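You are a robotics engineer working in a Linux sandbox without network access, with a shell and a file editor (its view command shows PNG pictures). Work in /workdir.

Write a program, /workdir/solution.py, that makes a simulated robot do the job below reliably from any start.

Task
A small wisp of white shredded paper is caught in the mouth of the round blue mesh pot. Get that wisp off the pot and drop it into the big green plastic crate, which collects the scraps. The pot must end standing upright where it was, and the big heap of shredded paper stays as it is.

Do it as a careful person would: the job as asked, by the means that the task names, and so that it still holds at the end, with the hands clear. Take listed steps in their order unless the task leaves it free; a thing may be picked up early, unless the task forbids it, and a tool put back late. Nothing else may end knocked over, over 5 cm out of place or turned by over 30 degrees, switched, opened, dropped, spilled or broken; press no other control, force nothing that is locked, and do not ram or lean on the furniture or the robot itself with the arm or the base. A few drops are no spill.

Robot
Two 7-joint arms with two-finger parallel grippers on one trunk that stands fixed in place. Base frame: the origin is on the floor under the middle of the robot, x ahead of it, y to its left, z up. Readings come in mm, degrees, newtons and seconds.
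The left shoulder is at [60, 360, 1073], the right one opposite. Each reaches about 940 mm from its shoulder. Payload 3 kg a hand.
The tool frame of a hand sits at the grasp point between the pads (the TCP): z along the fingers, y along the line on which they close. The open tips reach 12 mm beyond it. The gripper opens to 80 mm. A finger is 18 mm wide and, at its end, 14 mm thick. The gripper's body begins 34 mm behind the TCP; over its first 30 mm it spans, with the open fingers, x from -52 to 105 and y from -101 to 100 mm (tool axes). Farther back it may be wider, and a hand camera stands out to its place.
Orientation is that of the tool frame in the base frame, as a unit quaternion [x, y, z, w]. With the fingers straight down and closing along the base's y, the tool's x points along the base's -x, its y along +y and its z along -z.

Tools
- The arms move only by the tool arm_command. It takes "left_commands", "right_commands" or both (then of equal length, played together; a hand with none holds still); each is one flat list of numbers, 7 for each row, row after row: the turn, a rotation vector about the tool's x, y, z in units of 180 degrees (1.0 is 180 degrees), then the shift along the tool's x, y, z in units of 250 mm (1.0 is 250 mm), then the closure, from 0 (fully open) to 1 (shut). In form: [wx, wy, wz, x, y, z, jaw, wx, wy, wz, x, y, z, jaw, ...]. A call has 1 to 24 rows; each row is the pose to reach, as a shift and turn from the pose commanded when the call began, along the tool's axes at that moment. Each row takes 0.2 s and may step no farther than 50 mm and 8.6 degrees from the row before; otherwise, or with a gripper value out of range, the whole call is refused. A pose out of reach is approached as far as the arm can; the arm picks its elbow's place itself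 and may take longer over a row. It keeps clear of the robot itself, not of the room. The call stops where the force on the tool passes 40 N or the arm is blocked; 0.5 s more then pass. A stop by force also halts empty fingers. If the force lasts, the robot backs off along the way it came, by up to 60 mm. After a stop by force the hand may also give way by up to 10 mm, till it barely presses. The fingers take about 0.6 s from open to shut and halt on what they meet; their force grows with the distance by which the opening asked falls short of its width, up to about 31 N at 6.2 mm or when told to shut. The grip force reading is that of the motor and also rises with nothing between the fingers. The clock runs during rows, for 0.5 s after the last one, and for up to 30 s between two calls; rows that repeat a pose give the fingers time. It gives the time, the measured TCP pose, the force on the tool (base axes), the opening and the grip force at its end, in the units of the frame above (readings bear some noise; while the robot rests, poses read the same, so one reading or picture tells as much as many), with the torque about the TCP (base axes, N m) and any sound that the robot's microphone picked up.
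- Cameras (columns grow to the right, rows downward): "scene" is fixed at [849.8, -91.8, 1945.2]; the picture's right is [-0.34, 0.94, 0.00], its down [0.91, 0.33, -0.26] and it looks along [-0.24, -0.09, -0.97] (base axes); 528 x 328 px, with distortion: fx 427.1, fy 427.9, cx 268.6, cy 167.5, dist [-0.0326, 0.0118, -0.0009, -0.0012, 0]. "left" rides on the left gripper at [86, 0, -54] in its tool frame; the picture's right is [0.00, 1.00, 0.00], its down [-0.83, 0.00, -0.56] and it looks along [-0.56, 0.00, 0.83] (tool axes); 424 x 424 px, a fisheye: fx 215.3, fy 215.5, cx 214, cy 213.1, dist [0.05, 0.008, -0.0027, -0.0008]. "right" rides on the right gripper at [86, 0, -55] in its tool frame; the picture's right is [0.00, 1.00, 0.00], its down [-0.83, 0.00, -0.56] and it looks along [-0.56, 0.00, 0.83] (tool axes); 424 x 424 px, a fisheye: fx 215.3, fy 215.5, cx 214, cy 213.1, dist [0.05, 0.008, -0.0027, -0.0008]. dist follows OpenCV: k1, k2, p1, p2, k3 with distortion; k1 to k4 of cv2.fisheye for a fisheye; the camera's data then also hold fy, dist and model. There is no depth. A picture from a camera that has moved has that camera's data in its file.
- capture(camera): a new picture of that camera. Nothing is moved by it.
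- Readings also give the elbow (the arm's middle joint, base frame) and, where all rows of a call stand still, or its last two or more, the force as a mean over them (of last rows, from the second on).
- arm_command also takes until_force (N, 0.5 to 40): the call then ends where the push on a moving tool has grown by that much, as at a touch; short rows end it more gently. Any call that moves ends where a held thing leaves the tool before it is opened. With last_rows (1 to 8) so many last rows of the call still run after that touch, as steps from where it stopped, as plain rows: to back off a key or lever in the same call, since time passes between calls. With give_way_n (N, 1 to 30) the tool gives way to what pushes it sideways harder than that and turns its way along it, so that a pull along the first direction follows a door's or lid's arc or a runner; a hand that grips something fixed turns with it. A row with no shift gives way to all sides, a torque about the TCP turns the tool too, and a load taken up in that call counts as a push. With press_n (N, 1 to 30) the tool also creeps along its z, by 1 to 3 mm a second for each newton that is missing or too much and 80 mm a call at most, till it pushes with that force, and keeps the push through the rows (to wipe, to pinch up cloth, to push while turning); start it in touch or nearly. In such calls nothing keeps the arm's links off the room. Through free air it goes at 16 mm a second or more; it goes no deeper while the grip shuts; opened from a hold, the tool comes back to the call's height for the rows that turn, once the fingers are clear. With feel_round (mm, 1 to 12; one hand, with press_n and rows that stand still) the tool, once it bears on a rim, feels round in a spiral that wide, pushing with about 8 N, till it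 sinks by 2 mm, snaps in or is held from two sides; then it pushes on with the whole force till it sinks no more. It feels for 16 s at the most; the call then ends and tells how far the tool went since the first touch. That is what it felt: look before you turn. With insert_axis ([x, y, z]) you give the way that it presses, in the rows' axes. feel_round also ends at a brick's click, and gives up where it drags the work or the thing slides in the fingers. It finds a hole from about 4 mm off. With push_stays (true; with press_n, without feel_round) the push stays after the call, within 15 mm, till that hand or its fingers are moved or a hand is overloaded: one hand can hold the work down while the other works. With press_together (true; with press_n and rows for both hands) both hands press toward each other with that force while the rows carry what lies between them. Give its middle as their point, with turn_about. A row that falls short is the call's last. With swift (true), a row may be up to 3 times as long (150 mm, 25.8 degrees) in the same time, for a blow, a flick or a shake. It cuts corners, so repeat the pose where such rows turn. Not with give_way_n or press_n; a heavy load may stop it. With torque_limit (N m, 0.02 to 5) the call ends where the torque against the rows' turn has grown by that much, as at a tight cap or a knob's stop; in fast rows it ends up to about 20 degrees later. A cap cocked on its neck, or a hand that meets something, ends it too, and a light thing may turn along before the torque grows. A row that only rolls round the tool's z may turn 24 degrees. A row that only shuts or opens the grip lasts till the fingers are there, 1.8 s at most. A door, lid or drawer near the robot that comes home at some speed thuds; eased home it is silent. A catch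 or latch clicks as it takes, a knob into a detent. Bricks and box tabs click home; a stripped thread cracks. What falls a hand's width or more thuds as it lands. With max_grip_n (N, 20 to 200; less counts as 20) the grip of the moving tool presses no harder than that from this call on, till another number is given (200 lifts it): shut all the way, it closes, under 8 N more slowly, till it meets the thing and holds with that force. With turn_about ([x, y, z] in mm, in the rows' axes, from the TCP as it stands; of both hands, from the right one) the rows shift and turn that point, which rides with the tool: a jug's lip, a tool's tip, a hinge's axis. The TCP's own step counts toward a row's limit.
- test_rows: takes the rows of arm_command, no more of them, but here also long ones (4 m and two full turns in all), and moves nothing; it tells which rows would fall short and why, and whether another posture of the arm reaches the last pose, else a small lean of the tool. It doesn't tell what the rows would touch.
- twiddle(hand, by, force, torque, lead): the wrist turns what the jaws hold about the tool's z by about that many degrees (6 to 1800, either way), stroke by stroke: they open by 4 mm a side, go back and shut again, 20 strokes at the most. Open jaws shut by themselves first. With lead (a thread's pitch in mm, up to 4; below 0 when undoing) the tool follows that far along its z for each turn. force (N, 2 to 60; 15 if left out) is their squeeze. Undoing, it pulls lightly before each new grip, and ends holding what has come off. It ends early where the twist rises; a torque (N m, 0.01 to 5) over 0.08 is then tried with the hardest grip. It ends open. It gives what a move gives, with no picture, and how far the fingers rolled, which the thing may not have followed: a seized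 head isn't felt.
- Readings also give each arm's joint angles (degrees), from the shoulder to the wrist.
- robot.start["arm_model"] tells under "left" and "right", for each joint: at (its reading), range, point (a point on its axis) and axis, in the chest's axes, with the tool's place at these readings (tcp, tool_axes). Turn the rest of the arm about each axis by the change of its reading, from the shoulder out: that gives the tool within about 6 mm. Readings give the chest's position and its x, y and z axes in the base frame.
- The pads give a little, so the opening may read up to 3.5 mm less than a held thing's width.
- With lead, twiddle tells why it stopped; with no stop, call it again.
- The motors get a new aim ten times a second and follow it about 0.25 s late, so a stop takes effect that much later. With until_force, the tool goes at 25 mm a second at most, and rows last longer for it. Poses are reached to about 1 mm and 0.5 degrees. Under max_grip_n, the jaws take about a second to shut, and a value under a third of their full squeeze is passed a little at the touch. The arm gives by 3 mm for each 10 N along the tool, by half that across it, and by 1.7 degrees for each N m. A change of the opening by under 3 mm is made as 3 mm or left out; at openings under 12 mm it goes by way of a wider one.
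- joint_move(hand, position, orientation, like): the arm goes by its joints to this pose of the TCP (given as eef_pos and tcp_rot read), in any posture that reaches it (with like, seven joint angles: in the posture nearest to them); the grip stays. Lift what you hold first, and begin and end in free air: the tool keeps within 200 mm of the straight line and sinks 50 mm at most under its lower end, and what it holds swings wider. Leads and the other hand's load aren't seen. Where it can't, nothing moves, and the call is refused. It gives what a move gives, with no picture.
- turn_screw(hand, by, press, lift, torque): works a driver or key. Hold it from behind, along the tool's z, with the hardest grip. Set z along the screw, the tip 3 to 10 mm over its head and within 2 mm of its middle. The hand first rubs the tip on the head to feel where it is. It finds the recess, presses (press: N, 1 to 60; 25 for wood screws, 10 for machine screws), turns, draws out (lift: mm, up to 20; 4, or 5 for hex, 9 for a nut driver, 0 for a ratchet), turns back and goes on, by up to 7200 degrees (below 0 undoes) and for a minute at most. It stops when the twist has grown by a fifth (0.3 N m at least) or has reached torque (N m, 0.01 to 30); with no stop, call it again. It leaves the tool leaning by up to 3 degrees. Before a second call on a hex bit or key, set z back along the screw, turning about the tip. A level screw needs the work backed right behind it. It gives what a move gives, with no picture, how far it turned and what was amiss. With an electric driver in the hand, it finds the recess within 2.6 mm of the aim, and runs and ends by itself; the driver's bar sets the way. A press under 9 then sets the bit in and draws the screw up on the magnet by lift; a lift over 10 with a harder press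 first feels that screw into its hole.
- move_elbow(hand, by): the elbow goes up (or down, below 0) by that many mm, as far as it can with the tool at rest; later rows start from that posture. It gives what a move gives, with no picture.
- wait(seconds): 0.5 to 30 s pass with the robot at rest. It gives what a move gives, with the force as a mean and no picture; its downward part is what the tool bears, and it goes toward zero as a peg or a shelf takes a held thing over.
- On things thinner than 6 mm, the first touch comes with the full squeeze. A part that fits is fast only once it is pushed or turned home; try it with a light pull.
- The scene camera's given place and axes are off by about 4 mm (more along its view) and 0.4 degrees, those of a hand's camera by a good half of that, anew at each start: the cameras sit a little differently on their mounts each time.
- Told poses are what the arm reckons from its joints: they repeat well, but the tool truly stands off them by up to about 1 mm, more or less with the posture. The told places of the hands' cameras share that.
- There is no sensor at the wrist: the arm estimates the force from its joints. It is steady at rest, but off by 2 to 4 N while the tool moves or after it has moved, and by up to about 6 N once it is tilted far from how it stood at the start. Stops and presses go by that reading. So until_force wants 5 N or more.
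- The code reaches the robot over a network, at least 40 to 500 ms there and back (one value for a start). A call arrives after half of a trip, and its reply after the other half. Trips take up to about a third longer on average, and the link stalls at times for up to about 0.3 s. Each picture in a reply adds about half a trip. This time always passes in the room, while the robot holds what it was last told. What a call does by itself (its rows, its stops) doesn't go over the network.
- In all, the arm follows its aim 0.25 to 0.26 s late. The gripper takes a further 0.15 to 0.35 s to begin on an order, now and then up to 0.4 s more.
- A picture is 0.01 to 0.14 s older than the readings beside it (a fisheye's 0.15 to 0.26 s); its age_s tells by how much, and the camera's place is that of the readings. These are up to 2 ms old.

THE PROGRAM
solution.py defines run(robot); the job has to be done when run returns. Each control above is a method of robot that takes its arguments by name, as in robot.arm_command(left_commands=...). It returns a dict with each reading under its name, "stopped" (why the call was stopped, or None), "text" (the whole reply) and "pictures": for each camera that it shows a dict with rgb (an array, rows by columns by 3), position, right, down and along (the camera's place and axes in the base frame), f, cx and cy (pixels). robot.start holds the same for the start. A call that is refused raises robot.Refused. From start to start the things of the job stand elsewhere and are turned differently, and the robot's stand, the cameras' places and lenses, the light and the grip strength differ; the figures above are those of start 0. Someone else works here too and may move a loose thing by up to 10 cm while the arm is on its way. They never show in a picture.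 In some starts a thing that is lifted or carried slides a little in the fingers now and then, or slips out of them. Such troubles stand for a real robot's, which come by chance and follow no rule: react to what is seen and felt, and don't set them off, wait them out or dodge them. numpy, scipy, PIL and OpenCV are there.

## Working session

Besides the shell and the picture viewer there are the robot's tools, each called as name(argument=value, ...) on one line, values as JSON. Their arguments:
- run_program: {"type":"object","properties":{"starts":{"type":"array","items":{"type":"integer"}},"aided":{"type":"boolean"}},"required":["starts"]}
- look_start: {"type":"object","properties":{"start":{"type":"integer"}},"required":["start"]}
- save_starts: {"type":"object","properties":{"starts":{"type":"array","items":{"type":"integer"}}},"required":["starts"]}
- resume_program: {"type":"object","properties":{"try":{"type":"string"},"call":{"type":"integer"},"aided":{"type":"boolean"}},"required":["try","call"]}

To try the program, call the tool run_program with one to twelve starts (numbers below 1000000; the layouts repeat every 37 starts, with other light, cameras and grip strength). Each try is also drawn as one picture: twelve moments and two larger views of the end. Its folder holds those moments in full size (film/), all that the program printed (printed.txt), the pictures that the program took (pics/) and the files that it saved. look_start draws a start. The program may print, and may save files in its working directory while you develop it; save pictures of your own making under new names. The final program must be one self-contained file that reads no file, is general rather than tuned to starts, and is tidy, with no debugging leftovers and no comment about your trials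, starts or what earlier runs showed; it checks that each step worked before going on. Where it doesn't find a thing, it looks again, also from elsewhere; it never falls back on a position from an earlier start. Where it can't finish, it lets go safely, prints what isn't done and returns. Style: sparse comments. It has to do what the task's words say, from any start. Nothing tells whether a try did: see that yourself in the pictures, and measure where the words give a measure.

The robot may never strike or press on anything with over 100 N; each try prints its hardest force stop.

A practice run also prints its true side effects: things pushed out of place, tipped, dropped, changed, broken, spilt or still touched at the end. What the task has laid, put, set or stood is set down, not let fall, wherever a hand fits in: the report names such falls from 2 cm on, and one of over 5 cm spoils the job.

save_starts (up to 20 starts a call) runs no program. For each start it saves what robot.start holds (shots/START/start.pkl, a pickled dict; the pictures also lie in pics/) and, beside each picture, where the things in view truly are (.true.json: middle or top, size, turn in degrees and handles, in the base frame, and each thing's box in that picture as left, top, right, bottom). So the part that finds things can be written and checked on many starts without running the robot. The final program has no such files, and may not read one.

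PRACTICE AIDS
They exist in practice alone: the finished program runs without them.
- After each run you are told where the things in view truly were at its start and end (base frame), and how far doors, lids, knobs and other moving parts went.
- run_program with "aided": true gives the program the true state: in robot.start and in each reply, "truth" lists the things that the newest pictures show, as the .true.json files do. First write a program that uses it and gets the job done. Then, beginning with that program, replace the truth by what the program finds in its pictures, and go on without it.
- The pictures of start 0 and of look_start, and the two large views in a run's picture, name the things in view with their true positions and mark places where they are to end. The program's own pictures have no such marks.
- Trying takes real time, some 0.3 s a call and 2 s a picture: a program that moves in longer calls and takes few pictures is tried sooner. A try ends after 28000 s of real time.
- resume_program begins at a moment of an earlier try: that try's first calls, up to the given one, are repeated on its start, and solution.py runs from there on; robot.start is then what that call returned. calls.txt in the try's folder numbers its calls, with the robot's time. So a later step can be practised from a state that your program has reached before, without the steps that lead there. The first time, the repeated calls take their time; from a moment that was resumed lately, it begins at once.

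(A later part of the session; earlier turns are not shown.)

View /workdir/v/a.png

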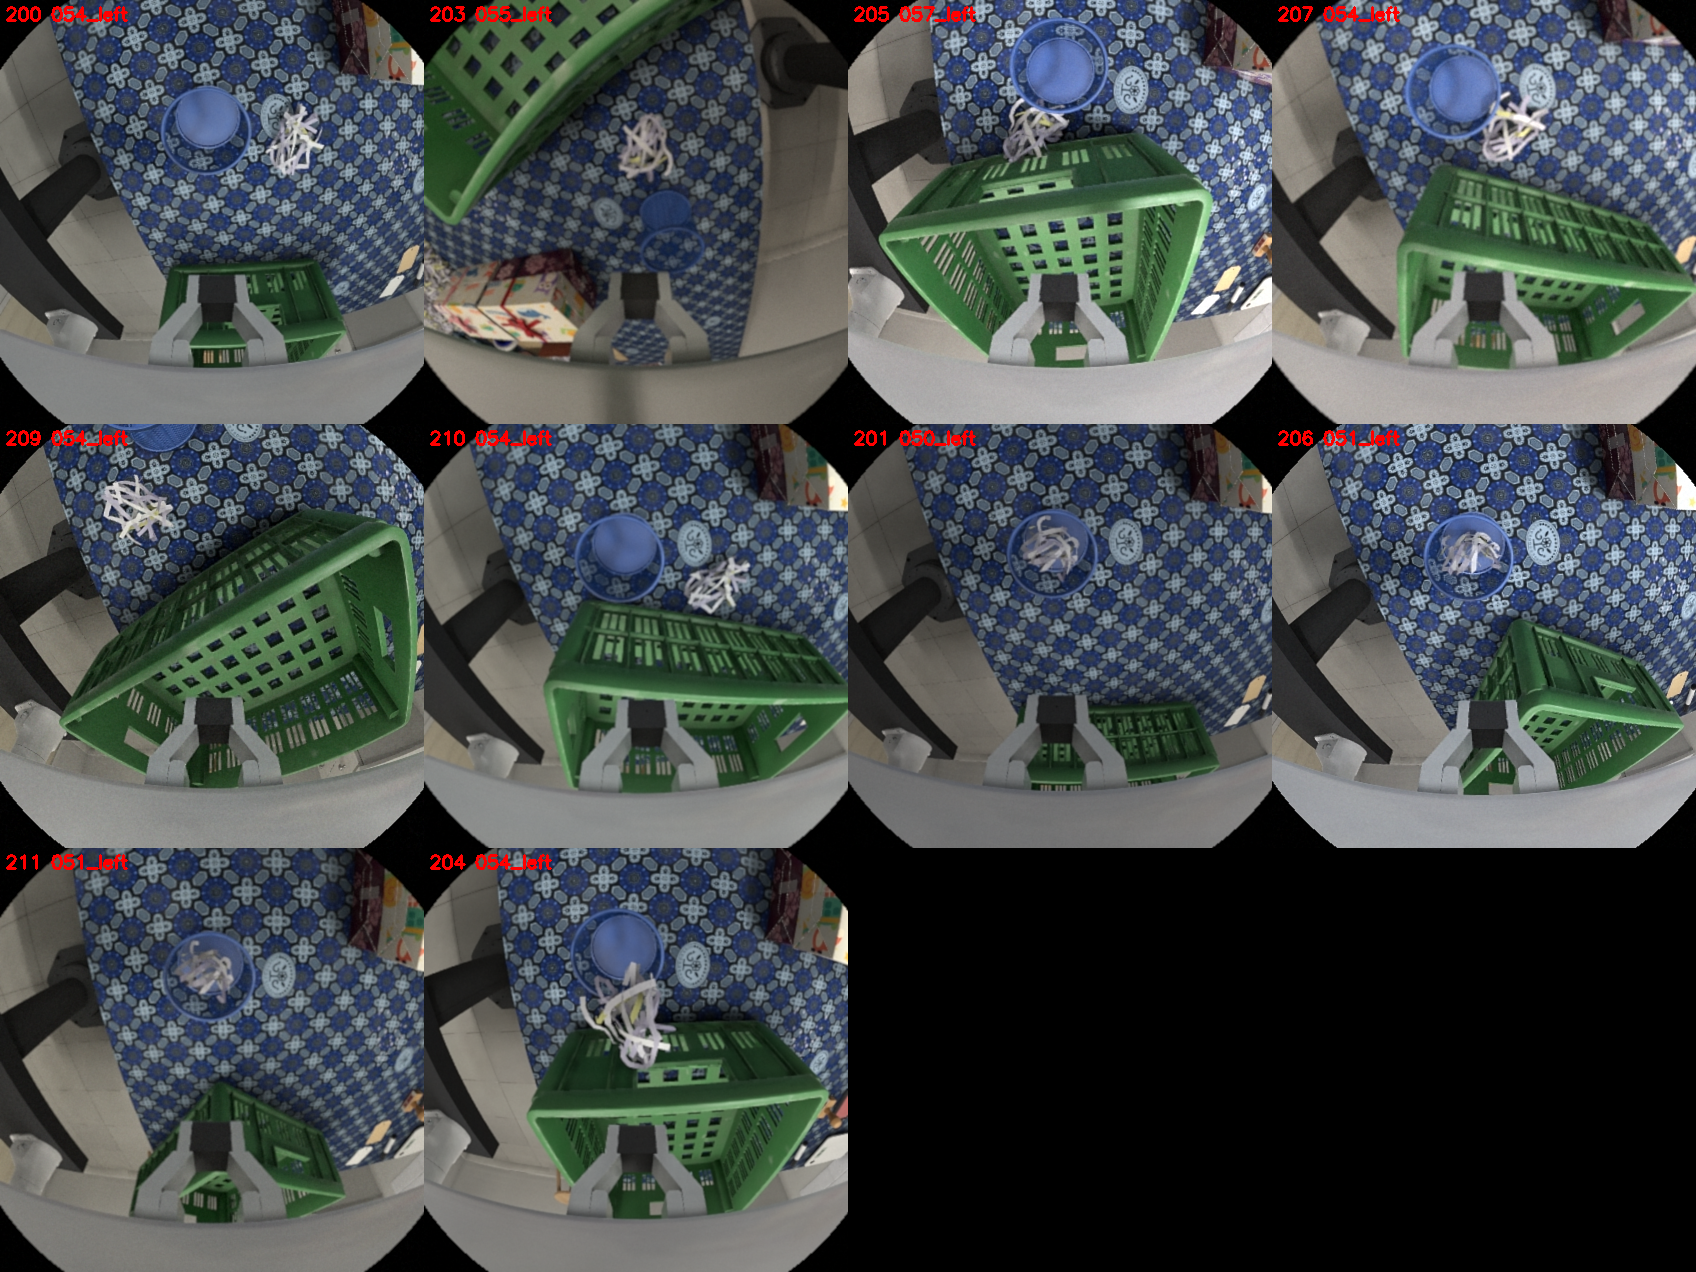

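```bash
cd /workdir && wc -l main.py && cat main.py
```

```text
746 main.py
"""Take the wisp of shredded paper off the blue mesh pot and drop it into the green crate."""
from collections import namedtuple
from itertools import combinations, product

import cv2
import numpy as np
from scipy import ndimage
from scipy.optimize import least_squares
from scipy.spatial import ConvexHull
from scipy.spatial.transform import Rotation

# Lengths in mm, angles in degrees.
CRATE_HALF = np.array([200.0, 150.0])
CRATE_HEIGHT, CRATE_WALL, CRATE_FLOOR = 170, 15, 15
POT_RADIUS, POT_HEIGHT = 40, 98
TIP = 12
ARM_RANGE = 900
HAND_CAMERA = np.array([86.0, 0.0, -54.0])
WRIST_BACK, WRIST_ASIDE, WRIST_REACH = 207, 88, 705
WISP_ON_POT, WISP_IN_CRATE, WISP_ON_TABLE = 108, 35, 20
MARGIN = 20
RIM_GAP = 5.5
TRIES = 8
UP = np.array([0.0, 0.0, 1.0])
DOWN = Rotation.from_quat([0, 1, 0, 0])
CLOTH_TINT = np.exp([0.0, 0.14, 0.37])
PAPER_WARMTH = -0.11

Blob = namedtuple("Blob", "view rays ray spread ragged")
Sighting = namedtuple("Sighting", "centre blobs")
Wisp = namedtuple("Wisp", "centre footprint")
Plan = namedtuple("Plan", "cost pos rot")


class Setback(Exception):
    """A step went wrong and can be tried again."""


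class Unfinished(Exception):
    """The job cannot be finished."""


def unit(v):
    return v / np.maximum(np.linalg.norm(v, axis=-1, keepdims=True), 1e-9)


def apart(a, b):
    return np.linalg.norm(np.asarray(a)[..., :2] - np.asarray(b)[..., :2], axis=-1)


def direction(angle):
    return np.array([np.cos(np.radians(angle)), np.sin(np.radians(angle))])


def bearing(v):
    return np.degrees(np.arctan2(v[1], v[0]))


def grid(*axes):
    return np.stack(np.meshgrid(*axes, indexing="ij"), -1).astype(float)


def at_height(xy, z):
    return np.concatenate([xy[..., :2], np.broadcast_to(z, xy.shape[:-1])[..., None]], -1)


def beyond_hull(points, corners):
    """How far level points lie outside the convex hull of corners, negative inside it."""
    sides = ConvexHull(corners[:, :2], qhull_options="QJ").equations
    return (points[:, :2] @ sides[:, :2].T + sides[:, 2]).max(1)


def attitude(yaw, lean=0.0, toward=0.0):
    """Fingers down, turned by yaw, their tips then swung by lean toward a bearing."""
    swing = Rotation.from_rotvec(np.append(direction(toward - 90) * lean, 0), degrees=True)
    return swing * Rotation.from_euler("z", yaw, degrees=True) * DOWN


def blend(a, b, shares):
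    """Attitudes between a and b, never turning through the wrist's far side."""
    ends = []
    for rot in (a, b):
        fingers = rot.apply(UP)
        swing = unit(np.cross(-UP, fingers)) * np.arccos(np.clip(-fingers[2], -1, 1))
        yaw = (Rotation.from_rotvec(-swing) * rot * DOWN.inv()).as_rotvec()[2]
        ends.append(np.append(swing, yaw))
    mixed = ends[0] + np.outer(shares, ends[1] - ends[0])
    return Rotation.from_rotvec(mixed[:, :3]) * Rotation.from_rotvec(np.outer(mixed[:, 3], UP)) * DOWN


def white_level(rgb):
    """A camera's colour cast and brightness, taken from the blue tablecloth."""
    soft = cv2.GaussianBlur(rgb.astype(np.float32), (0, 0), 4) + 2
    blueness = np.minimum(np.log(soft[..., 2] / soft[..., 0]), 2 * np.log(soft[..., 2] / soft[..., 1]))
    lit = soft.max(2) > 25
    level = np.percentile(blueness[lit], 98.5)
    for _ in range(6):
        cloth = lit & (abs(blueness - level) < 0.08)
        level = np.median(blueness[cloth])
    return np.median(soft[cloth], 0) / CLOTH_TINT


class View:
    """A picture, sorted by colour, with its camera's geometry."""

    def __init__(self, picture, white):
        self.eye = np.array(picture["position"], float)
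        self.axes = np.array([picture[k] for k in ("right", "down", "along")], float)
        self.focal = np.array([picture["f"], picture.get("fy", picture["f"])], float)
        self.middle = np.array([picture["cx"], picture["cy"]], float)
        self.dist = np.array(picture.get("dist", np.zeros(5)), float)
        self.fisheye = picture.get("model") == "fisheye"
        rgb = (cv2.GaussianBlur(picture["rgb"].astype(np.float32), (0, 0), 0.8) + 2) / white
        self.light = np.log(rgb[..., 0])
        self.warmth = np.log(rgb[..., 0] / rgb[..., 2])
        greenness = np.log(rgb[..., 1] / rgb[..., 0])
        self.pale = (self.warmth > PAPER_WARMTH) & (greenness < 0.07) & (rgb[..., 0] > 1.2)
        self.green = (greenness > 0.15) & (greenness + self.warmth > 0.2) & (rgb[..., 1] > 0.35)
        bluish = (self.warmth < -0.13) & (rgb[..., 2] > 0.5)
        self.cloth = cv2.morphologyEx(bluish.astype(np.uint8), cv2.MORPH_CLOSE, np.ones((7, 7))) > 0
        self.no_paper = self.cloth & (ndimage.distance_transform_edt(~self.pale) > 12)

    def bend(self, angle):
        return np.polyval(np.append(self.dist[3::-1], 1), angle ** 2)

    def rays(self, pixels):
        flat = (np.asarray(pixels, float) - self.middle) / self.focal
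        if self.fisheye:
            angle = radius = np.linalg.norm(flat, axis=1)
            for _ in range(8):
                angle = radius / self.bend(angle)
            return np.c_[unit(flat) * np.sin(angle)[:, None], np.cos(angle)] @ self.axes
        flat = cv2.undistortPoints(flat[:, None], np.eye(3), self.dist)[:, 0]
        return unit(at_height(flat, 1.0)) @ self.axes

    def pixels(self, points):
        local = (points - self.eye) @ self.axes.T
        if self.fisheye:
            angle = np.arctan2(np.linalg.norm(local[:, :2], axis=1), local[:, 2])
            angle = np.minimum(angle, np.pi / 2)
            flat = unit(local[:, :2]) * (angle * self.bend(angle))[:, None]
        else:
            flat = cv2.projectPoints(local, np.zeros(3), np.zeros(3), np.eye(3), self.dist)[0][:, 0]
        return flat * self.focal + self.middle

    def shows(self, layer, points):
        """The layer's value where each point is seen; zero outside the picture."""
        columns, rows = self.pixels(points.reshape(-1, 3)).T
        found = ndimage.map_coordinates(layer.astype(np.float32), [rows, columns], order=0)
        return found.reshape(points.shape[:-1]).astype(layer.dtype)

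    def on_plane(self, rays, z):
        return self.eye + rays * ((z - self.eye[2]) / np.minimum(rays[..., 2:], -1e-3))

    def white_blobs(self):
        labels, _ = ndimage.label(self.pale, np.ones((3, 3)))
        blobs = []
        for label in np.flatnonzero(np.bincount(labels.ravel())[1:] >= 30) + 1:
            mask = labels == label
            if mask.mean() > 0.1 or np.median(self.warmth[mask]) > 0.12:
                continue
            pixels = np.argwhere(mask)[:, ::-1]
            rays = self.rays(pixels)
            spread = np.sqrt(abs(np.linalg.eigvalsh(np.cov(rays.T))[1:]))
            hull = cv2.contourArea(cv2.convexHull(pixels.astype(np.int32)))
            blobs.append(Blob(self, rays, unit(rays.mean(0)), spread, len(pixels) < 0.9 * hull))
        return blobs

    def crate_outline(self):
        """Rays along the green area's edge, without the dents that things in front cut into it."""
        contours, _ = cv2.findContours(self.green.astype(np.uint8), cv2.RETR_EXTERNAL, cv2.CHAIN_APPROX_NONE)
        areas = [cv2.contourArea(contour) for contour in contours]
        large = [contour[:, 0] for contour, area in zip(contours, areas) if area > max(1000, max(areas) / 5)]
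        if not large:
            return None
        rays = self.rays(np.vstack(large))
        rays = rays[rays[:, 2] < -0.15]
        if len(rays) < 100:
            return None
        flat = rays[:, :2] / -rays[:, 2:]
        rays = rays[beyond_hull(flat, flat) * rays[:, 2] ** 2 > -3 / self.focal[0]]
        return rays[:: 1 + len(rays) // 120]


def meeting_point(blobs):
    across = [np.eye(3) - np.outer(blob.ray, blob.ray) for blob in blobs]
    return np.linalg.lstsq(sum(across), sum(m @ blob.view.eye for m, blob in zip(across, blobs)), rcond=None)[0]


def could_be_wisp(blob, point):
    offset = point - blob.view.eye
    distance = offset @ blob.ray
    narrow, wide = blob.spread * distance
    return np.linalg.norm(offset - distance * blob.ray) < 10 + 0.01 * distance and 6.5 < narrow and 12 < wide < 32


def sight_wisps(views, heights=()):
    """White things of the wisp's size: where two views agree, then where one puts them at a given height."""
    blobs = [blob for view in views for blob in view.white_blobs()]
    points = []
    for a, b in combinations(blobs, 2):
        if a.view is not b.view and a.ray @ b.ray < np.cos(np.radians(8)):
            point = meeting_point([a, b])
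            if could_be_wisp(a, point) and could_be_wisp(b, point):
                points.append(meeting_point([blob for blob in blobs if could_be_wisp(blob, point)] + [a, b]))
    for z, blob in product(heights, blobs):
        point = blob.view.on_plane(blob.ray, z)
        if blob.ragged and could_be_wisp(blob, point) and not any(view.shows(view.no_paper, point) for view in views):
            points.append(point)
    found = []
    for point in points:
        if all(np.linalg.norm(point - other.centre) > 45 for other in found):
            found.append(Sighting(point, [blob for blob in blobs if could_be_wisp(blob, point)]))
    return found


def sight_pot(view, near, table, radius):
    """The pot's bottom, a disc bluer than the cloth about it: (how sure that is, up to 1; its middle)."""
    step, reach = 2, max(radius + POT_RADIUS + 16, 120)
    offsets = grid(*[np.arange(-reach, reach + 1, step)] * 2)
    points = at_height(near[:2] + offsets, table + 4)
    clear = view.shows(~ndimage.binary_dilation(view.green | (view.warmth > PAPER_WARMTH), iterations=2), points)
    if clear.mean() < 0.15:
        return 0, near[:2]
    warmth = view.shows(view.warmth, points)
    blueness = np.percentile(warmth[clear], 75) - warmth

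    def mean_over(shape, if_cloth, if_blue):
        votes = (clear * np.interp(blueness, [0.05, 0.15], [if_cloth, if_blue])).astype(np.float32)
        return cv2.filter2D(votes, -1, (shape / shape.sum()).astype(np.float32), borderType=cv2.BORDER_CONSTANT)

    around = grid(*[np.arange(-POT_RADIUS - 14, POT_RADIUS + 15, step)] * 2)
    beyond = apart(around, [0, 0]) - POT_RADIUS
    # Only on the camera's side is the cloth beside the bottom not seen through the mesh.
    border = (abs(beyond - 8) < 6) & (around @ (view.eye[:2] - near[:2]) >= 0)
    score = mean_over(beyond < -1, -2.5, 1) + mean_over(border, 0.15, -0.3)
    score[apart(offsets, [0, 0]) > radius] = -1
    best = np.unravel_index(score.argmax(), score.shape)
    return score[best], points[best][:2]


def rim_above(view, middle, table):
    """The share of the pot's blue rim that is seen upright over its bottom."""
    centres = middle + grid(*[np.arange(-8, 9)] * 2).reshape(-1, 1, 2)
    rims = at_height(centres + (POT_RADIUS - 1) * direction(np.arange(0, 360, 6)).T, table + POT_HEIGHT - 1)
    return view.shows(view.warmth < -0.3, rims).mean(1).max()


def pot_followed(before, after, middle, table):
    """Whether the pot kept its place in the picture while the camera moved."""
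    offsets = grid(*[np.arange(-POT_RADIUS, POT_RADIUS + 1, 2)] * 2)
    points = at_height(middle + offsets[apart(offsets, [0, 0]) < POT_RADIUS - 2], table + 4)
    points = points[before.shows(before.warmth < PAPER_WARMTH, points)]
    patches = before.shows(before.light, points), after.shows(after.light, points + after.eye - before.eye)
    return len(points) > 300 and np.corrcoef(*patches)[0, 1] > 0.65


class Crate:
    def __init__(self, x, y, yaw, table):
        self.centre, self.yaw, self.table = np.array([x, y]), yaw, table
        self.rim = table + CRATE_HEIGHT
        self.axes = np.array([direction(yaw), direction(yaw + 90)])
        self.corners = self.centre + (grid([-1, 1], [-1, 1]).reshape(4, 2) * CRATE_HALF) @ self.axes

    def outside(self, points):
        """Level distance from the outer walls, negative within them."""
        beyond = abs((points[..., :2] - self.centre) @ self.axes.T) - CRATE_HALF
        return np.linalg.norm(np.maximum(beyond, 0), axis=-1) + np.minimum(beyond.max(-1), 0)

    def holds(self, point):
        return self.outside(point) < -25 and self.table < point[2] < self.rim - 40

    def shows_wisp(self, view):
        """Whether the view sees the wisp on the crate's floor, through its open top."""
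        return any(blob.ragged and self.outside(view.on_plane(blob.ray, self.rim)) < -CRATE_WALL
                   and self.holds(point := view.on_plane(blob.ray, self.table + WISP_IN_CRATE))
                   and could_be_wisp(blob, point) for blob in view.white_blobs())

    def shift_from(self, other):
        return apart(self.corners[:, None], other.corners).min(1).max()

    def misfit(self, view, outline):
        """How far each outline ray passes outside the silhouette; about mm for a near camera."""
        soles = at_height(self.centre + 0.975 * (self.corners - self.centre), self.table)
        feet = view.on_plane(unit(soles - view.eye), self.rim)
        points = view.on_plane(outline, self.rim)
        gaps = beyond_hull(points, np.vstack([self.corners, feet[:, :2]]))
        return gaps * np.sqrt(-outline[:, 2]) * 400 / (100 + np.linalg.norm(points - view.eye, axis=1))


def sight_crate(views, table=None):
    """Fit the crate to its green outlines, with the table's height if that is not known; or None."""
    outlines = [(view, rays) for view in views if (rays := view.crate_outline()) is not None]
    if len(outlines) < (2 if table is None else 1):
        return None
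    known = [] if table is None else [table]

    def misfits(pose):
        crate = Crate(*pose, *known)
        gaps = np.concatenate([crate.misfit(view, rays) for view, rays in outlines])
        # Outline inside the silhouette may just be something in front of the crate.
        return np.where(gaps > 0, gaps, 10 * np.tanh(gaps / 10))

    lowest_eye = min(view.eye[2] for view, _ in outlines)
    fits = []
    for height, yaw in product(known or lowest_eye - np.array([400, 550]), range(0, 180, 30)):
        middle = np.median([view.on_plane(unit(rays.mean(0)), height + 100) for view, rays in outlines], 0)
        start = [*middle[:2], yaw, height][:4 - len(known)]
        fit = least_squares(misfits, start, loss="soft_l1", f_scale=3, max_nfev=40)
        crate = Crate(*fit.x, *known)
        if crate.rim < lowest_eye - 30 and np.mean(abs(fit.fun) < 4) > 0.35 and np.mean(fit.fun > 15) < 0.05:
            fits.append((fit.cost, crate))
    return min(fits, key=lambda fit: fit[0], default=(0, None))[1]


class Arm:
    """One arm, moved in straight lines."""

    FINGERS = np.vstack([grid([-9, 9], np.linspace(-half, half, 7), [z]).reshape(-1, 3)
                         for half, z in ((54, TIP), (68, -12))])
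    BODY = grid(np.linspace(-52, 105, 7), np.linspace(-101, 101, 8), [-34, -60, -85, -110]).reshape(-1, 3)

    def __init__(self, robot, side):
        self.robot, self.side = robot, side
        self.shoulder = np.add(robot.start["chest position"], robot.start["arm_model"][side]["point"][0])
        self.jaw = 0.0
< truncated lines 329-437 >
...     """The TCP height at which hand and wisp pass over everything on the table."""
        if self.crate is None:
            return arm.shoulder[2]
        offsets, radii = arm.shape(arm.pos, rot)
        return self.crate.rim + 35 + max(30, (radii - offsets[:, 2]).max())

    def travel(self, arm, pos, rot, step=35):
        """Up, across and, if pos is higher than that, on to it; ends above anything lower."""
        safe = max(self.safe_height(arm, turned) for turned in blend(arm.rot, rot, np.linspace(0, 1, 5)))
        if arm.pos[2] < safe - 5:
            arm.move(at_height(arm.pos, safe), step=20)
        arm.move(at_height(pos, max(pos[2], safe)), rot, step)

    def park(self, arm):
        place = arm.shoulder + [340, 160 * np.sign(arm.shoulder[1]), 150]
        if np.linalg.norm(arm.pos - place) > 10:
            self.travel(arm, place, attitude(0))

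    def use(self, arm):
        self.arm = arm
        self.park(self.arms[arm is self.arms[0]])

    def lowest(self, arm, spots, rot):
        """The lowest TCP height over each spot at which the arm clears the crate's walls and the pot."""
        offsets, radii = arm.shape(at_height(spots.mean(0), self.table + 80), rot)
        xy = spots[:, None] + offsets[:, :2]
        at_wall = abs(self.crate.outside(xy) + CRATE_WALL / 2) < CRATE_WALL / 2 + MARGIN + radii
        ground = np.where(at_wall, self.crate.rim + 10, self.table + 2)
        at_pot = apart(xy, self.pot) < POT_RADIUS + MARGIN + radii
        ground = np.where(at_pot, np.maximum(ground, self.table + POT_HEIGHT + RIM_GAP), ground)
        return (ground + radii - offsets[:, 2]).max(1)

    def clutter(self, arm, pos, rot):
        """The share of the hand's low parts that would not have bare cloth under and round them."""
        points = pos + arm.shape(pos, rot)[0] + grid([-MARGIN, MARGIN], [-MARGIN, MARGIN], [0]).reshape(4, 1, 3)
        bare = np.any([view.shows(view.cloth, at_height(points, self.table)) for view in self.views], 0)
        return np.mean((points[..., 2] < self.table + CRATE_HEIGHT) & ~bare)

    def within_reach(self, arm, pos, rot):
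        return arm.reaches(pos, rot) & arm.reaches(at_height(pos, self.safe_height(arm, rot)), rot)

    def free_spot(self, arm, near):
        """A pose with the fingertips on bare cloth and room for the hand."""
        spots = (self.pot + grid(*[np.arange(-300, 301, 25)] * 2)).reshape(-1, 2)
        spots = spots[(self.crate.outside(spots) > 130) & (apart(spots, self.pot) > 150)]
        for spot in spots[np.argsort(apart(spots, near))]:
            pos, rot = at_height(spot, self.table + TIP), attitude(arm.heading(spot))
            if (self.within_reach(arm, pos, rot) and self.lowest(arm, spot[None], rot)[0] < pos[2] + 5
                    and self.clutter(arm, pos, rot) == 0):
                return pos, rot
        raise Unfinished("there is no free spot on the table")

    def hover(self, plan):
        """Go above the pose that plan() gives, planning anew while things are being moved."""
        for _ in range(4):
            crate, pot = self.crate, self.pot
            pos, rot = plan()
            self.travel(self.arm, pos, rot, step=25)
            if self.look_round() and self.crate.shift_from(crate) < 12 and apart(self.pot, pot) < 20:
                return pos
        raise Setback("the crate or the pot is not seen at rest")

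    def feel_table(self):
        """The cameras give heights to some mm only; passing just over the pot's rim needs better."""
        arm = self.arm
        pos = self.hover(lambda: self.free_spot(arm, self.pot))
        arm.move(pos + 70 * UP, step=20)
        arm.move(pos + 28 * UP, step=5, until_force=10)
        touched = arm.touch_down(42)
        table = arm.pos[2] - TIP
        arm.move(pos + 70 * UP, step=20)
        if not touched or abs(table - self.table) > 22:
            raise Setback("the table was not felt where it is seen")
        self.table, self.table_felt = table, True
        self.crate = Crate(*self.crate.centre, self.crate.yaw, table)

    def plan_grasp(self, arm, wisp):
        """Across the wisp's narrow side, leaning only about the closing line; None if nothing fits."""
        plans = []
        for turn in range(-110, 111, 5):
            yaw = arm.heading(wisp.centre) + turn
            axes = np.array([direction(yaw), direction(yaw + 90)])
            along, across = axes @ wisp.footprint.T
            middle = np.percentile(along, [2, 98]).mean()
            strip = across[abs(along - middle) < 14]
            edges = np.percentile(strip if len(strip) else across, [0.5, 99.5])
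            spot = np.array([middle, edges.mean()]) @ axes
            for lean in (0, -12, 12, -24, 24, -36, 36):
                rot = attitude(yaw, lean, yaw)
                pos = at_height(spot, max(self.lowest(arm, spot[None], rot)[0], wisp.centre[2] - 10))
                if pos[2] < wisp.centre[2] + 24 and self.within_reach(arm, pos, rot):
                    cost = np.ptp(edges) + 0.1 * np.ptp(across) + 0.4 * abs(lean) + 0.02 * abs(turn)
                    plans.append(Plan(cost + pos[2] + 60 * self.clutter(arm, pos, rot), pos, rot))
        return min(plans, key=lambda plan: plan.cost, default=None)

    def plan_drop(self, arm):
        """As deep in the crate and as far from its walls as the arm gets; None if it is out of reach."""
        crate = self.crate
        spots = crate.centre + grid(np.linspace(-120, 120, 17), np.linspace(-70, 70, 11)).reshape(-1, 2) @ crate.axes
        heading = arm.heading(crate.centre)
        plans = []
        for turn, lean in product(range(-105, 106, 15), (0, 10, 20, 30, 40, 50)):
            rot = attitude(heading + turn, lean, heading)
            poses = at_height(spots, np.maximum(self.lowest(arm, spots, rot), self.table + CRATE_FLOOR + 35))
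            effort = 0.5 * lean + 6 * np.degrees(0.01 * (arm.rot.inv() * rot).magnitude())
            costs = poses[:, 2] + effort + 0.6 * crate.outside(spots) + 0.05 * apart(spots, arm.pos)
            costs[~self.within_reach(arm, poses, rot)] = np.inf
            if np.isfinite(costs.min()):
                plans.append(Plan(costs.min(), poses[costs.argmin()], rot))
        return min(plans, key=lambda plan: plan.cost, default=None)

    def choose_arm(self, centre):
        disc = Wisp(centre, centre[:2] + 35 * direction(np.arange(0, 360, 5)).T)

        def cost(arm):
            grasp = self.plan_grasp(arm, disc)
            if grasp is None:
                return 1e6 + apart(centre, arm.shoulder)
            return grasp.cost + 0.2 * apart(centre, arm.shoulder) + (0 if self.plan_drop(arm) else 100)

        self.use(min(self.arms, key=cost))

    def look_at(self, point, aside):
        """A picture from the hand, over the point or that far beside it, away from the crate."""
        arm = self.arm
        heading = arm.heading(point)
        yaw = heading + np.clip((bearing(self.crate.centre - point[:2]) - heading + 180) % 360 - 180, -100, 100)
        for lean in range(0, 51, 10):
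            rot = attitude(yaw, lean, heading)
            spot = point[:2] - aside * direction(yaw) - rot.apply(HAND_CAMERA)[:2]
            pos = at_height(spot, max(point[2] + 135, self.safe_height(arm, rot)))
            if arm.reaches(pos, rot):
                break
        self.travel(arm, pos, rot)
        return self.view(arm.side)

    def at_pot_height(self, point):
        return abs(point[2] - self.table - WISP_ON_POT) < 40

    def examine(self, guess):
        """Look at a white thing closely, from two places; the wisp, or None."""
        views = [self.look_at(guess, aside) for aside in (0, 100)]
        self.look_round()
        self.views += views
        for centre, blobs in sorted(sight_wisps(views), key=lambda found: apart(found.centre, guess)):
            if apart(centre, guess) < 130 and blobs[0].ragged and centre[2] > self.table - 10:
                if self.at_pot_height(centre) and apart(centre, self.pot) > 30:
                    self.pot = centre[:2]
                return Wisp(centre, blobs[0].view.on_plane(blobs[0].rays, centre[2])[:, :2])
        return None

    def nearby_wisps(self, *heights):
        """Where the last pictures may show the wisp, within the arms' range."""
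        places = [found.centre for found in sight_wisps(self.views, [self.table + z for z in heights])]
        return [place for place in places if self.table - 15 < place[2] < self.crate.rim + 40
                and min(apart(place, arm.shoulder) for arm in self.arms) < ARM_RANGE]

    def find_pot_under_wisp(self):
        for seen in self.outlooks():
            for place in filter(self.at_pot_height, self.nearby_wisps(WISP_ON_POT) if seen else []):
                if max(sight_pot(view, place, self.table, 24)[0] for view in self.views) > 0.12:
                    self.pot, self.last_place = place[:2], place
                    return
        raise Unfinished("the crate, or the pot with the wisp, was not found")

    def find_wisp(self):
        """The wisp wherever it lies now; None if that is in the crate."""
        for _ in self.outlooks():
            places = [place for place in self.nearby_wisps(WISP_ON_POT, WISP_ON_TABLE)
                      if apart(place, self.last_place) < 400]
            in_crate = any(map(self.crate.holds, places)) or any(map(self.crate.shows_wisp, self.views[1:]))
            if in_crate and all(apart(place, self.pot) > 50 for place in places):
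                return None
            for place in sorted(places, key=lambda place: np.linalg.norm(place - self.last_place))[:2]:
                self.choose_arm(place)
                if not self.table_felt:
                    self.feel_table()
                wisp = self.examine(place)
                if wisp and apart(wisp.centre, place) > 30:
                    wisp = self.examine(wisp.centre)
                if wisp:
                    self.last_place = wisp.centre
                    return None if self.crate.holds(wisp.centre) else wisp
        raise Unfinished("the wisp is nowhere to be seen")

    def holding(self):
        arm = self.arm
        if arm.jaw < 1:
            return False
        if arm.opening > 0.6:
            return True
        view = self.view(arm.side)
        beside_pads = arm.pos + arm.rot.apply(grid(range(20, 36, 3), range(-15, 16, 3), [0, 5]).reshape(-1, 3))
        return view.shows(view.pale, beside_pads).mean() > 0.25

    def pick(self, wisp):
        arm = self.arm
        plan = self.plan_grasp(arm, wisp)
        if plan is None:
            raise Setback("the hand has no room to take the wisp")
        self.travel(arm, plan.pos, plan.rot)
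        arm.move(plan.pos + 55 * UP, plan.rot, step=15)

        view = self.view(arm.side)
        around = wisp.centre + at_height(grid(*[range(-60, 61, 2)] * 2), 0.0)
        paper = around[view.shows(view.pale, around) & (apart(around, wisp.centre) < 60)]
        if len(paper) < 150 or apart(paper.mean(0), wisp.footprint.mean(0)) > 12:
            raise Setback("the wisp has been moved")
        on_pot = self.track_pot([view]) and apart(self.pot, wisp.centre) < 60
        if self.pot_home is None:
            self.pot_home = self.pot

        arm.move(plan.pos, plan.rot, step=5, until_force=8)
        arm.grip(0.25)
        if arm.opening > 70:
            arm.grip(0.0)
            raise Setback("the fingers met something firm")
        arm.grip(1.0, rows=5)
        view = self.view(arm.side)
        for lift in (25, 55):
            arm.move(plan.pos + lift * UP, step=4)
            before, view = view, self.view(arm.side)
            if on_pot and pot_followed(before, view, self.pot, self.table):
                arm.move(plan.pos, step=3)
                arm.grip(0.0)
                raise Setback("the pot came along with the wisp")
        self.rise()
        if not self.holding():
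            raise Setback("the fingers came up empty")

    def drop_pose(self):
        if not self.holding():
            raise Setback("the wisp slipped out of the fingers")
        plan = self.plan_drop(self.arm)
        if plan is None:
            self.set_down()
            raise Setback("the crate is out of this arm's reach")
        return plan.pos, plan.rot

    def deliver(self):
        arm = self.arm
        self.look_round()
        pos = self.hover(self.drop_pose)
        self.last_place = pos
        if not self.holding():
            raise Setback("the wisp slipped out of the fingers")
        arm.move(pos, step=5, until_force=10)
        arm.grip(0.0, rows=5)
        self.rise()

    def set_down(self):
        """Lay the held wisp on the table, as near to the other arm as there is room."""
        arm = self.arm
        other = self.arms[arm is self.arms[0]]
        self.last_place = self.hover(lambda: self.free_spot(arm, other.shoulder))
        arm.move(self.last_place + 20 * UP, step=5, until_force=10)
        arm.grip(0.0, rows=5)

    def rise(self):
        arm = self.arm
        safe = self.safe_height(arm, arm.rot)
        if arm.pos[2] < safe - 5:
            arm.move(at_height(arm.pos, safe), step=20)

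    def check_pot(self):
        for aside in (100, 0, 180):
            view = self.look_at(at_height(self.pot, self.table + POT_HEIGHT), aside)
            standing = self.track_pot([view]) and rim_above(view, self.pot, self.table) > 0.85
            if standing:
                break
        self.park(self.arm)
        if not standing:
            raise Unfinished("the wisp is in the crate, but the pot is not seen standing")
        if self.pot_home is not None and apart(self.pot, self.pot_home) > 45:
            raise Unfinished("the wisp is in the crate, but the pot is not where it stood")

    def do(self):
        for _ in range(TRIES):
            try:
                if self.pot is None:
                    self.find_pot_under_wisp()
                self.rise()
                if not self.holding():
                    if self.arm.jaw > 0:
                        self.last_place = self.arm.pos
                        self.arm.grip(0.0)
                    wisp = self.find_wisp()
                    if wisp is None:
                        return self.check_pot()
                    self.pick(wisp)
                self.deliver()
            except Setback as setback:
                print("Trying again:", setback)
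        raise Unfinished("the wisp is not in the crate")

    def let_go(self):
        steps = (lambda: self.holding() and self.set_down(), lambda: self.arm.grip(0.0), self.rise)
        for step in steps:
            try:
                step()
            except (Setback, Unfinished, self.robot.Refused) as trouble:
                print("While letting go:", trouble)


def run(robot):
    job = Job(robot)
    try:
        job.do()
        print("Done: the wisp lies in the crate and the pot stands in its place.")
    except (Unfinished, robot.Refused) as reason:
        job.let_go()
        print("Not done:", reason)
```

```bash
cd /workdir && cat dev.py x2.py data.py mont.py && ls && ls runs 2>/dev/null | tail -30
```

```text
"""Wraps solution.py's text with logging; usage: python dev.py [extra.py] -> writes solution.py from main.py"""
import sys
src=open('main.py').read()
extra=open(sys.argv[1]).read() if len(sys.argv)>1 else ''
log='''
import time as _t
def _log(*a): open('log.txt','a').write(' '.join(str(x) for x in a)+'\\n')
np.set_printoptions(precision=1,suppress=True,linewidth=200)
def _fmt(x):
    if isinstance(x,Plan): return f'Plan({x.cost:.0f},{x.pos},{(x.rot*DOWN.inv()).as_euler("zyx",degrees=True)})'
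    if isinstance(x,Wisp): return f'Wisp({x.centre})'
    if isinstance(x,Rotation): return str((x*DOWN.inv()).as_euler("zyx",degrees=True))
    if isinstance(x,Arm): return x.side
    if isinstance(x,View): return 'view'
    if isinstance(x,(list,tuple)): return '['+','.join(map(_fmt,x))+']'
    return str(x)
def _wrap(cls,name):
    f=getattr(cls,name)
    def g(self,*a,**k):
        t=_t.process_time()
        try: r=f(self,*a,**k)
        except Exception as e:
            _log('  !!',name,repr(e)); raise
        ex=''
        if name in('look_round','feel_table') and self.crate: ex=f'crate {self.crate.centre} {self.crate.yaw:.1f} table {self.table:.1f} pot {self.pot}'
        if name=='track_pot': ex=f'pot {self.pot}'
        _log('  ',name,*map(_fmt,a),'->',_fmt(r),ex,f'{_t.process_time()-t:.1f}s'); return r
    setattr(cls,name,g)
for _n in 'look_round track_pot feel_table free_spot plan_grasp plan_drop examine nearby_wisps holding check_pot set_down'.split(): _wrap(Job,_n)
_rim=rim_above
def rim_above(*a):
    r=_rim(*a); _log('   rim',r); return r
_read=Arm.read
def _r(self,reply):
    _read(self,reply); s=self.side
    _log(reply['time'],s,self.pos,_fmt(self.rot),'F',reply[s+'_contact_force'],'w',self.opening,reply.get('stopped') or '')
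Arm.read=_r
'''
open('solution.py','w').write(src+log+extra)

_deliver=Job.deliver
def _d(self):
    if not hasattr(self,'dropped'):
        self.dropped=True; arm=self.arm
        rng=np.random.default_rng(int(self.robot.start['left_eef_pos'][0]*10))
        u=unit(self.crate.centre-self.pot); line=self.pot+np.outer(np.arange(0,400,2),u)
        wall=2*np.argmax(self.crate.outside(line)<-7)
        kind=KINDS[rng.integers(len(KINDS))]
        dist={'pot':0,'table':max(wall/2,85),'wall':wall-55,'rim':wall,'edge':45}[kind]
        arm.move(at_height(self.pot+u*dist,arm.pos[2]),step=25)
        arm.play([(arm.pos,arm.rot,0.0)]*4); arm.play([(arm.pos,arm.rot,1.0)]*2)
        t=[t for c in('left','scene') for t in self.robot.capture(camera=c).get('truth',[]) if t['name'][:3]=='wis']
        print('DROP',kind,dist,wall,t[0]['centre'] if t else None); _log('DROP',kind,t[:1])
    return _deliver(self)
Job.deliver=_d
KINDS=['pot','table','wall','rim','edge']
import pickle,glob,re,numpy as np,cv2
def runs(pat='runs/00[567]_*'):
    return sorted(glob.glob(pat),key=lambda d:int(d.split('start')[-1]))
def load(d):
    o=pickle.load(open(d+'/out.pkl','rb')); V={}; T={}
    for x in o:
        for t in x.get('truth',[]): T[t['name'][:3]]=t
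        for c,p in x['pictures'].items():
            V[x['tag'],c]=dict(p,truth=dict(T))
    return V
def shot(s):
    import json
    d=pickle.load(open(f'shots/{s}/start.pkl','rb')); T={}
    for c in ['scene','left','right']:
        for t in json.load(open(f'shots/{s}/pics/000_{c}.true.json'))['things']: T[t['name'][:3]]=t
    return d,T
def project(c,P):
    d=np.asarray(P,float)-c['position']; x,y,z=d@c['right'],d@c['down'],d@c['along']; k=c['dist']
    if c['model']=='fisheye':
        r=np.hypot(x,y)+1e-9; t=np.arctan2(r,z); t2=t*t
        s=t*(1+t2*(k[0]+t2*(k[1]+t2*(k[2]+t2*k[3]))))/r; u,v=x*s,y*s
    else:
        x,y=x/z,y/z; r2=x*x+y*y; s=1+r2*(k[0]+r2*(k[1]+r2*k[4]))
        u=x*s+2*k[2]*x*y+k[3]*(r2+2*x*x); v=y*s+k[2]*(r2+2*y*y)+2*k[3]*x*y
    return np.stack([c['f']*u+c['cx'],c['fy']*v+c['cy']],-1)
def crop(c,P,half=110,n=120):
    d=np.array(P)-c['position']; d/=np.linalg.norm(d); a=np.cross(c['down'],d); a/=np.linalg.norm(a); b=np.cross(d,a)
    g=np.linspace(-half,half,n); uv=project(c,np.array(P)+g[None,:,None]*a+g[:,None,None]*b).astype(np.float32)
    return cv2.remap(c['rgb'],uv[...,0],uv[...,1],cv2.INTER_LINEAR)
def pics(d):
    import json,os
    out=[]
    for f in sorted(glob.glob(d+'/pics/*.png')):
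        p=json.load(open(f[:-4]+'.json')); p['rgb']=cv2.imread(f)[...,::-1].copy(); p['name']=os.path.basename(f)[:-4]; p['cam']=p['name'][4:]; out.append(p)
    return out
def truth(d): return shot(int(d.split('start')[-1])%37)[1]
def views(d):
    import main as S
    P=pics(d); W={p['cam']:S.white_level(p['rgb']) for p in P[:3]}; V=[]
    for p in P:
        v=S.View(p,W[p['cam']]); v.name=p['name']; v.cam=p['cam']; v.rgb=p['rgb']; V.append(v)
    return V
import pickle,sys,cv2,numpy as np
def load(s): return pickle.load(open(f'shots/{s}/start.pkl','rb'))
def grid(ims,n):
    while len(ims)%n: ims.append(np.zeros_like(ims[0]))
    return np.vstack([np.hstack(ims[i:i+n]) for i in range(0,len(ims),n)])
if __name__=='__main__':
  for c,n in (('scene',3),('left',4),('right',4)):
    for a in range(0,36,12):
        ims=[]
        for s in range(a,a+12):
            im=load(s)['pictures'][c]['rgb'][...,::-1].copy()
            cv2.putText(im,str(s),(5,20),0,0.7,(0,0,255),2)
            ims.append(im)
        cv2.imwrite(f'v/{c}_{a}.png',grid(ims,n))
base.py
data.py
dev.py
draft1.py
main.py
mont.py
pics
runs
shots
show.py
solution.py
start0
t1.py
t10.py
t11.py
t12.py
t13.py
t14.py
t15.py
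t16.py
t17.py
t18.py
t19.py
t2.py
t20.py
t21.py
t22.py
t23.py
t24.py
t3.py
t4.py
t5.py
t6.py
t7.py
t8.py
t9.py
tab.py
v
x1.py
x2.py
013_start103
013_start104
013_start105
013_start106
013_start107
013_start108
013_start109
013_start110
013_start111
013_start112
013_start113
013_start114
014_start1
014_start2
014_start3
014_start4
014_start5
014_start6
015_start200
015_start201
015_start202
015_start203
015_start204
015_start205
015_start206
015_start207
015_start208
015_start209
015_start210
015_start211
```

```bash
cd /workdir && sed -n 315,445p main.py
```

```text
class Arm:
    """One arm, moved in straight lines."""

    FINGERS = np.vstack([grid([-9, 9], np.linspace(-half, half, 7), [z]).reshape(-1, 3)
                         for half, z in ((54, TIP), (68, -12))])
    BODY = grid(np.linspace(-52, 105, 7), np.linspace(-101, 101, 8), [-34, -60, -85, -110]).reshape(-1, 3)

    def __init__(self, robot, side):
        self.robot, self.side = robot, side
        self.shoulder = np.add(robot.start["chest position"], robot.start["arm_model"][side]["point"][0])
        self.jaw = 0.0
        self.read(robot.start)

    def read(self, reply):
        self.pos = np.array(reply[self.side + "_eef_pos"], float)
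        self.rot = Rotation.from_quat(reply[self.side + "_tcp_rot"])
        self.opening = reply[self.side + "_gripper_width"]

    def heading(self, point):
        return bearing(point[:2] - self.shoulder[:2])

    def wrist(self, pos, rot):
        fingers = rot.apply(UP)
        back = self.shoulder - pos
        return pos - WRIST_BACK * fingers + WRIST_ASIDE * unit(back - (back @ fingers)[..., None] * fingers)

    def reaches(self, pos, rot):
        return np.linalg.norm(self.wrist(pos, rot) - self.shoulder, axis=-1) < WRIST_REACH

    def shape(self, pos, rot):
        """The open hand, the wrist and the forearm as balls: offsets from the TCP, and radii."""
        hand = rot.apply(np.vstack([self.FINGERS, self.BODY]))
        neck = rot.apply(np.outer([-140, -190, -240], UP))
        wrist = self.wrist(pos, rot)
        forearm = wrist - pos + np.outer([0, 70, 140, 210], unit(self.shoulder - wrist))
        return np.vstack([hand, neck, forearm]), np.repeat([0, 55, 65], [len(hand), len(neck), len(forearm)])

    def play(self, rows, **options):
        """Send rows of (position, attitude, jaw); gives why the call stopped, if it did."""
        back = self.rot.inv()
        numbers = [float(n) for pos, rot, jaw in rows
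                   for n in (*(back * rot).as_rotvec() / np.pi, *back.apply(pos - self.pos) / 250, jaw)]
        reply = self.robot.arm_command(**{self.side + "_commands": numbers}, **options)
        self.read(reply)
        return reply["stopped"]

    def move(self, pos, rot=None, step=35, **options):
        rot = self.rot if rot is None else rot
        path = blend(self.rot, rot, np.linspace(0, 1, 11))
        turn = 10 * np.degrees((path[:-1].inv() * path[1:]).magnitude().max())
        count = int(max(np.linalg.norm(pos - self.pos) / step, turn / 7)) + 1
        shares = np.append(np.arange(1, count + 1) / count, 1)
        rows = [(self.pos + share * (pos - self.pos), turned, self.jaw)
                for share, turned in zip(shares, blend(self.rot, rot, shares))]
        for first in range(0, len(rows), 22):
            part = rows[first:first + 22]
            stopped = self.play(part, **options)
            end, turned, _ = part[-1]
            if stopped or np.linalg.norm(self.pos - end) > 5 or (self.rot.inv() * turned).magnitude() > 0.025:
                raise Setback(f"the {self.side} hand stopped short ({stopped or 'out of reach'})")

    def grip(self, jaw, rows=3):
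        steps = np.append(np.linspace(self.jaw, jaw, rows + 1)[1:], [jaw] * 3)
        self.jaw = jaw
        return self.play([(self.pos, self.rot, step) for step in steps])

    def touch_down(self, depth):
        """Creep straight down; tells whether the fingers met something."""
        rows = [(self.pos - UP * depth * share, self.rot, self.jaw) for share in np.linspace(0, 1, 25)[1:]]
        return bool(self.play(rows, until_force=6))


class Job:
    def __init__(self, robot):
        self.robot = robot
        self.arms = [Arm(robot, "left"), Arm(robot, "right")]
        self.white = {name: white_level(picture["rgb"]) for name, picture in robot.start["pictures"].items()}
        self.crate = self.table = self.pot = self.pot_home = self.last_place = None
        self.table_felt = False
        self.views = []

    def view(self, camera):
        picture = self.robot.capture(camera=camera)["pictures"][camera]
        if camera not in self.white:
            self.white[camera] = white_level(picture["rgb"])
        return View(picture, self.white[camera])

    def look_round(self):
        """New pictures from all cameras; renews the crate's place and tells whether it was seen."""
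        self.views = [self.view(camera) for camera in ("scene", "left", "right")]
        crate = sight_crate(self.views, self.table)
        if crate:
            self.crate, self.table = crate, crate.table
        if self.pot is not None:
            self.track_pot(self.views)
        return crate is not None

    def track_pot(self, views):
        """Renew the pot's place from those views that are near enough; tells whether it was seen."""
        near = [view for view in views if np.linalg.norm(view.eye - at_height(self.pot, self.table)) < 450]
        sure, middle = max((sight_pot(view, self.pot, self.table, 130) for view in near),
                           key=lambda found: found[0], default=(0, None))
        if sure > 0.4:
            self.pot = middle
        return sure > 0.4

    def outlooks(self):
        """Look from here, then with the arms out of the way, then from several places over the table."""
        yield self.look_round()
        for arm in self.arms:
            self.park(arm)
        yield self.look_round()
        for x, y in ((520, 200), (520, -200), (680, 50), (680, -200), (620, 400)):
            self.use(self.arms[y < 0])
            self.travel(self.arm, np.array([x, y, self.arm.shoulder[2] + 100]), attitude(0))
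            yield self.look_round()

    def safe_height(self, arm, rot):
        """The TCP height at which hand and wisp pass over everything on the table."""
        if self.crate is None:
            return arm.shoulder[2]
        offsets, radii = arm.shape(arm.pos, rot)
        return self.crate.rim + 35 + max(30, (radii - offsets[:, 2]).max())

    def travel(self, arm, pos, rot, step=35):
        """Up, across and, if pos is higher than that, on to it; ends above anything lower."""
        safe = max(self.safe_height(arm, turned) for turned in blend(arm.rot, rot, np.linspace(0, 1, 5)))
        if arm.pos[2] < safe - 5:
            arm.move(at_height(arm.pos, safe), step=20)
```

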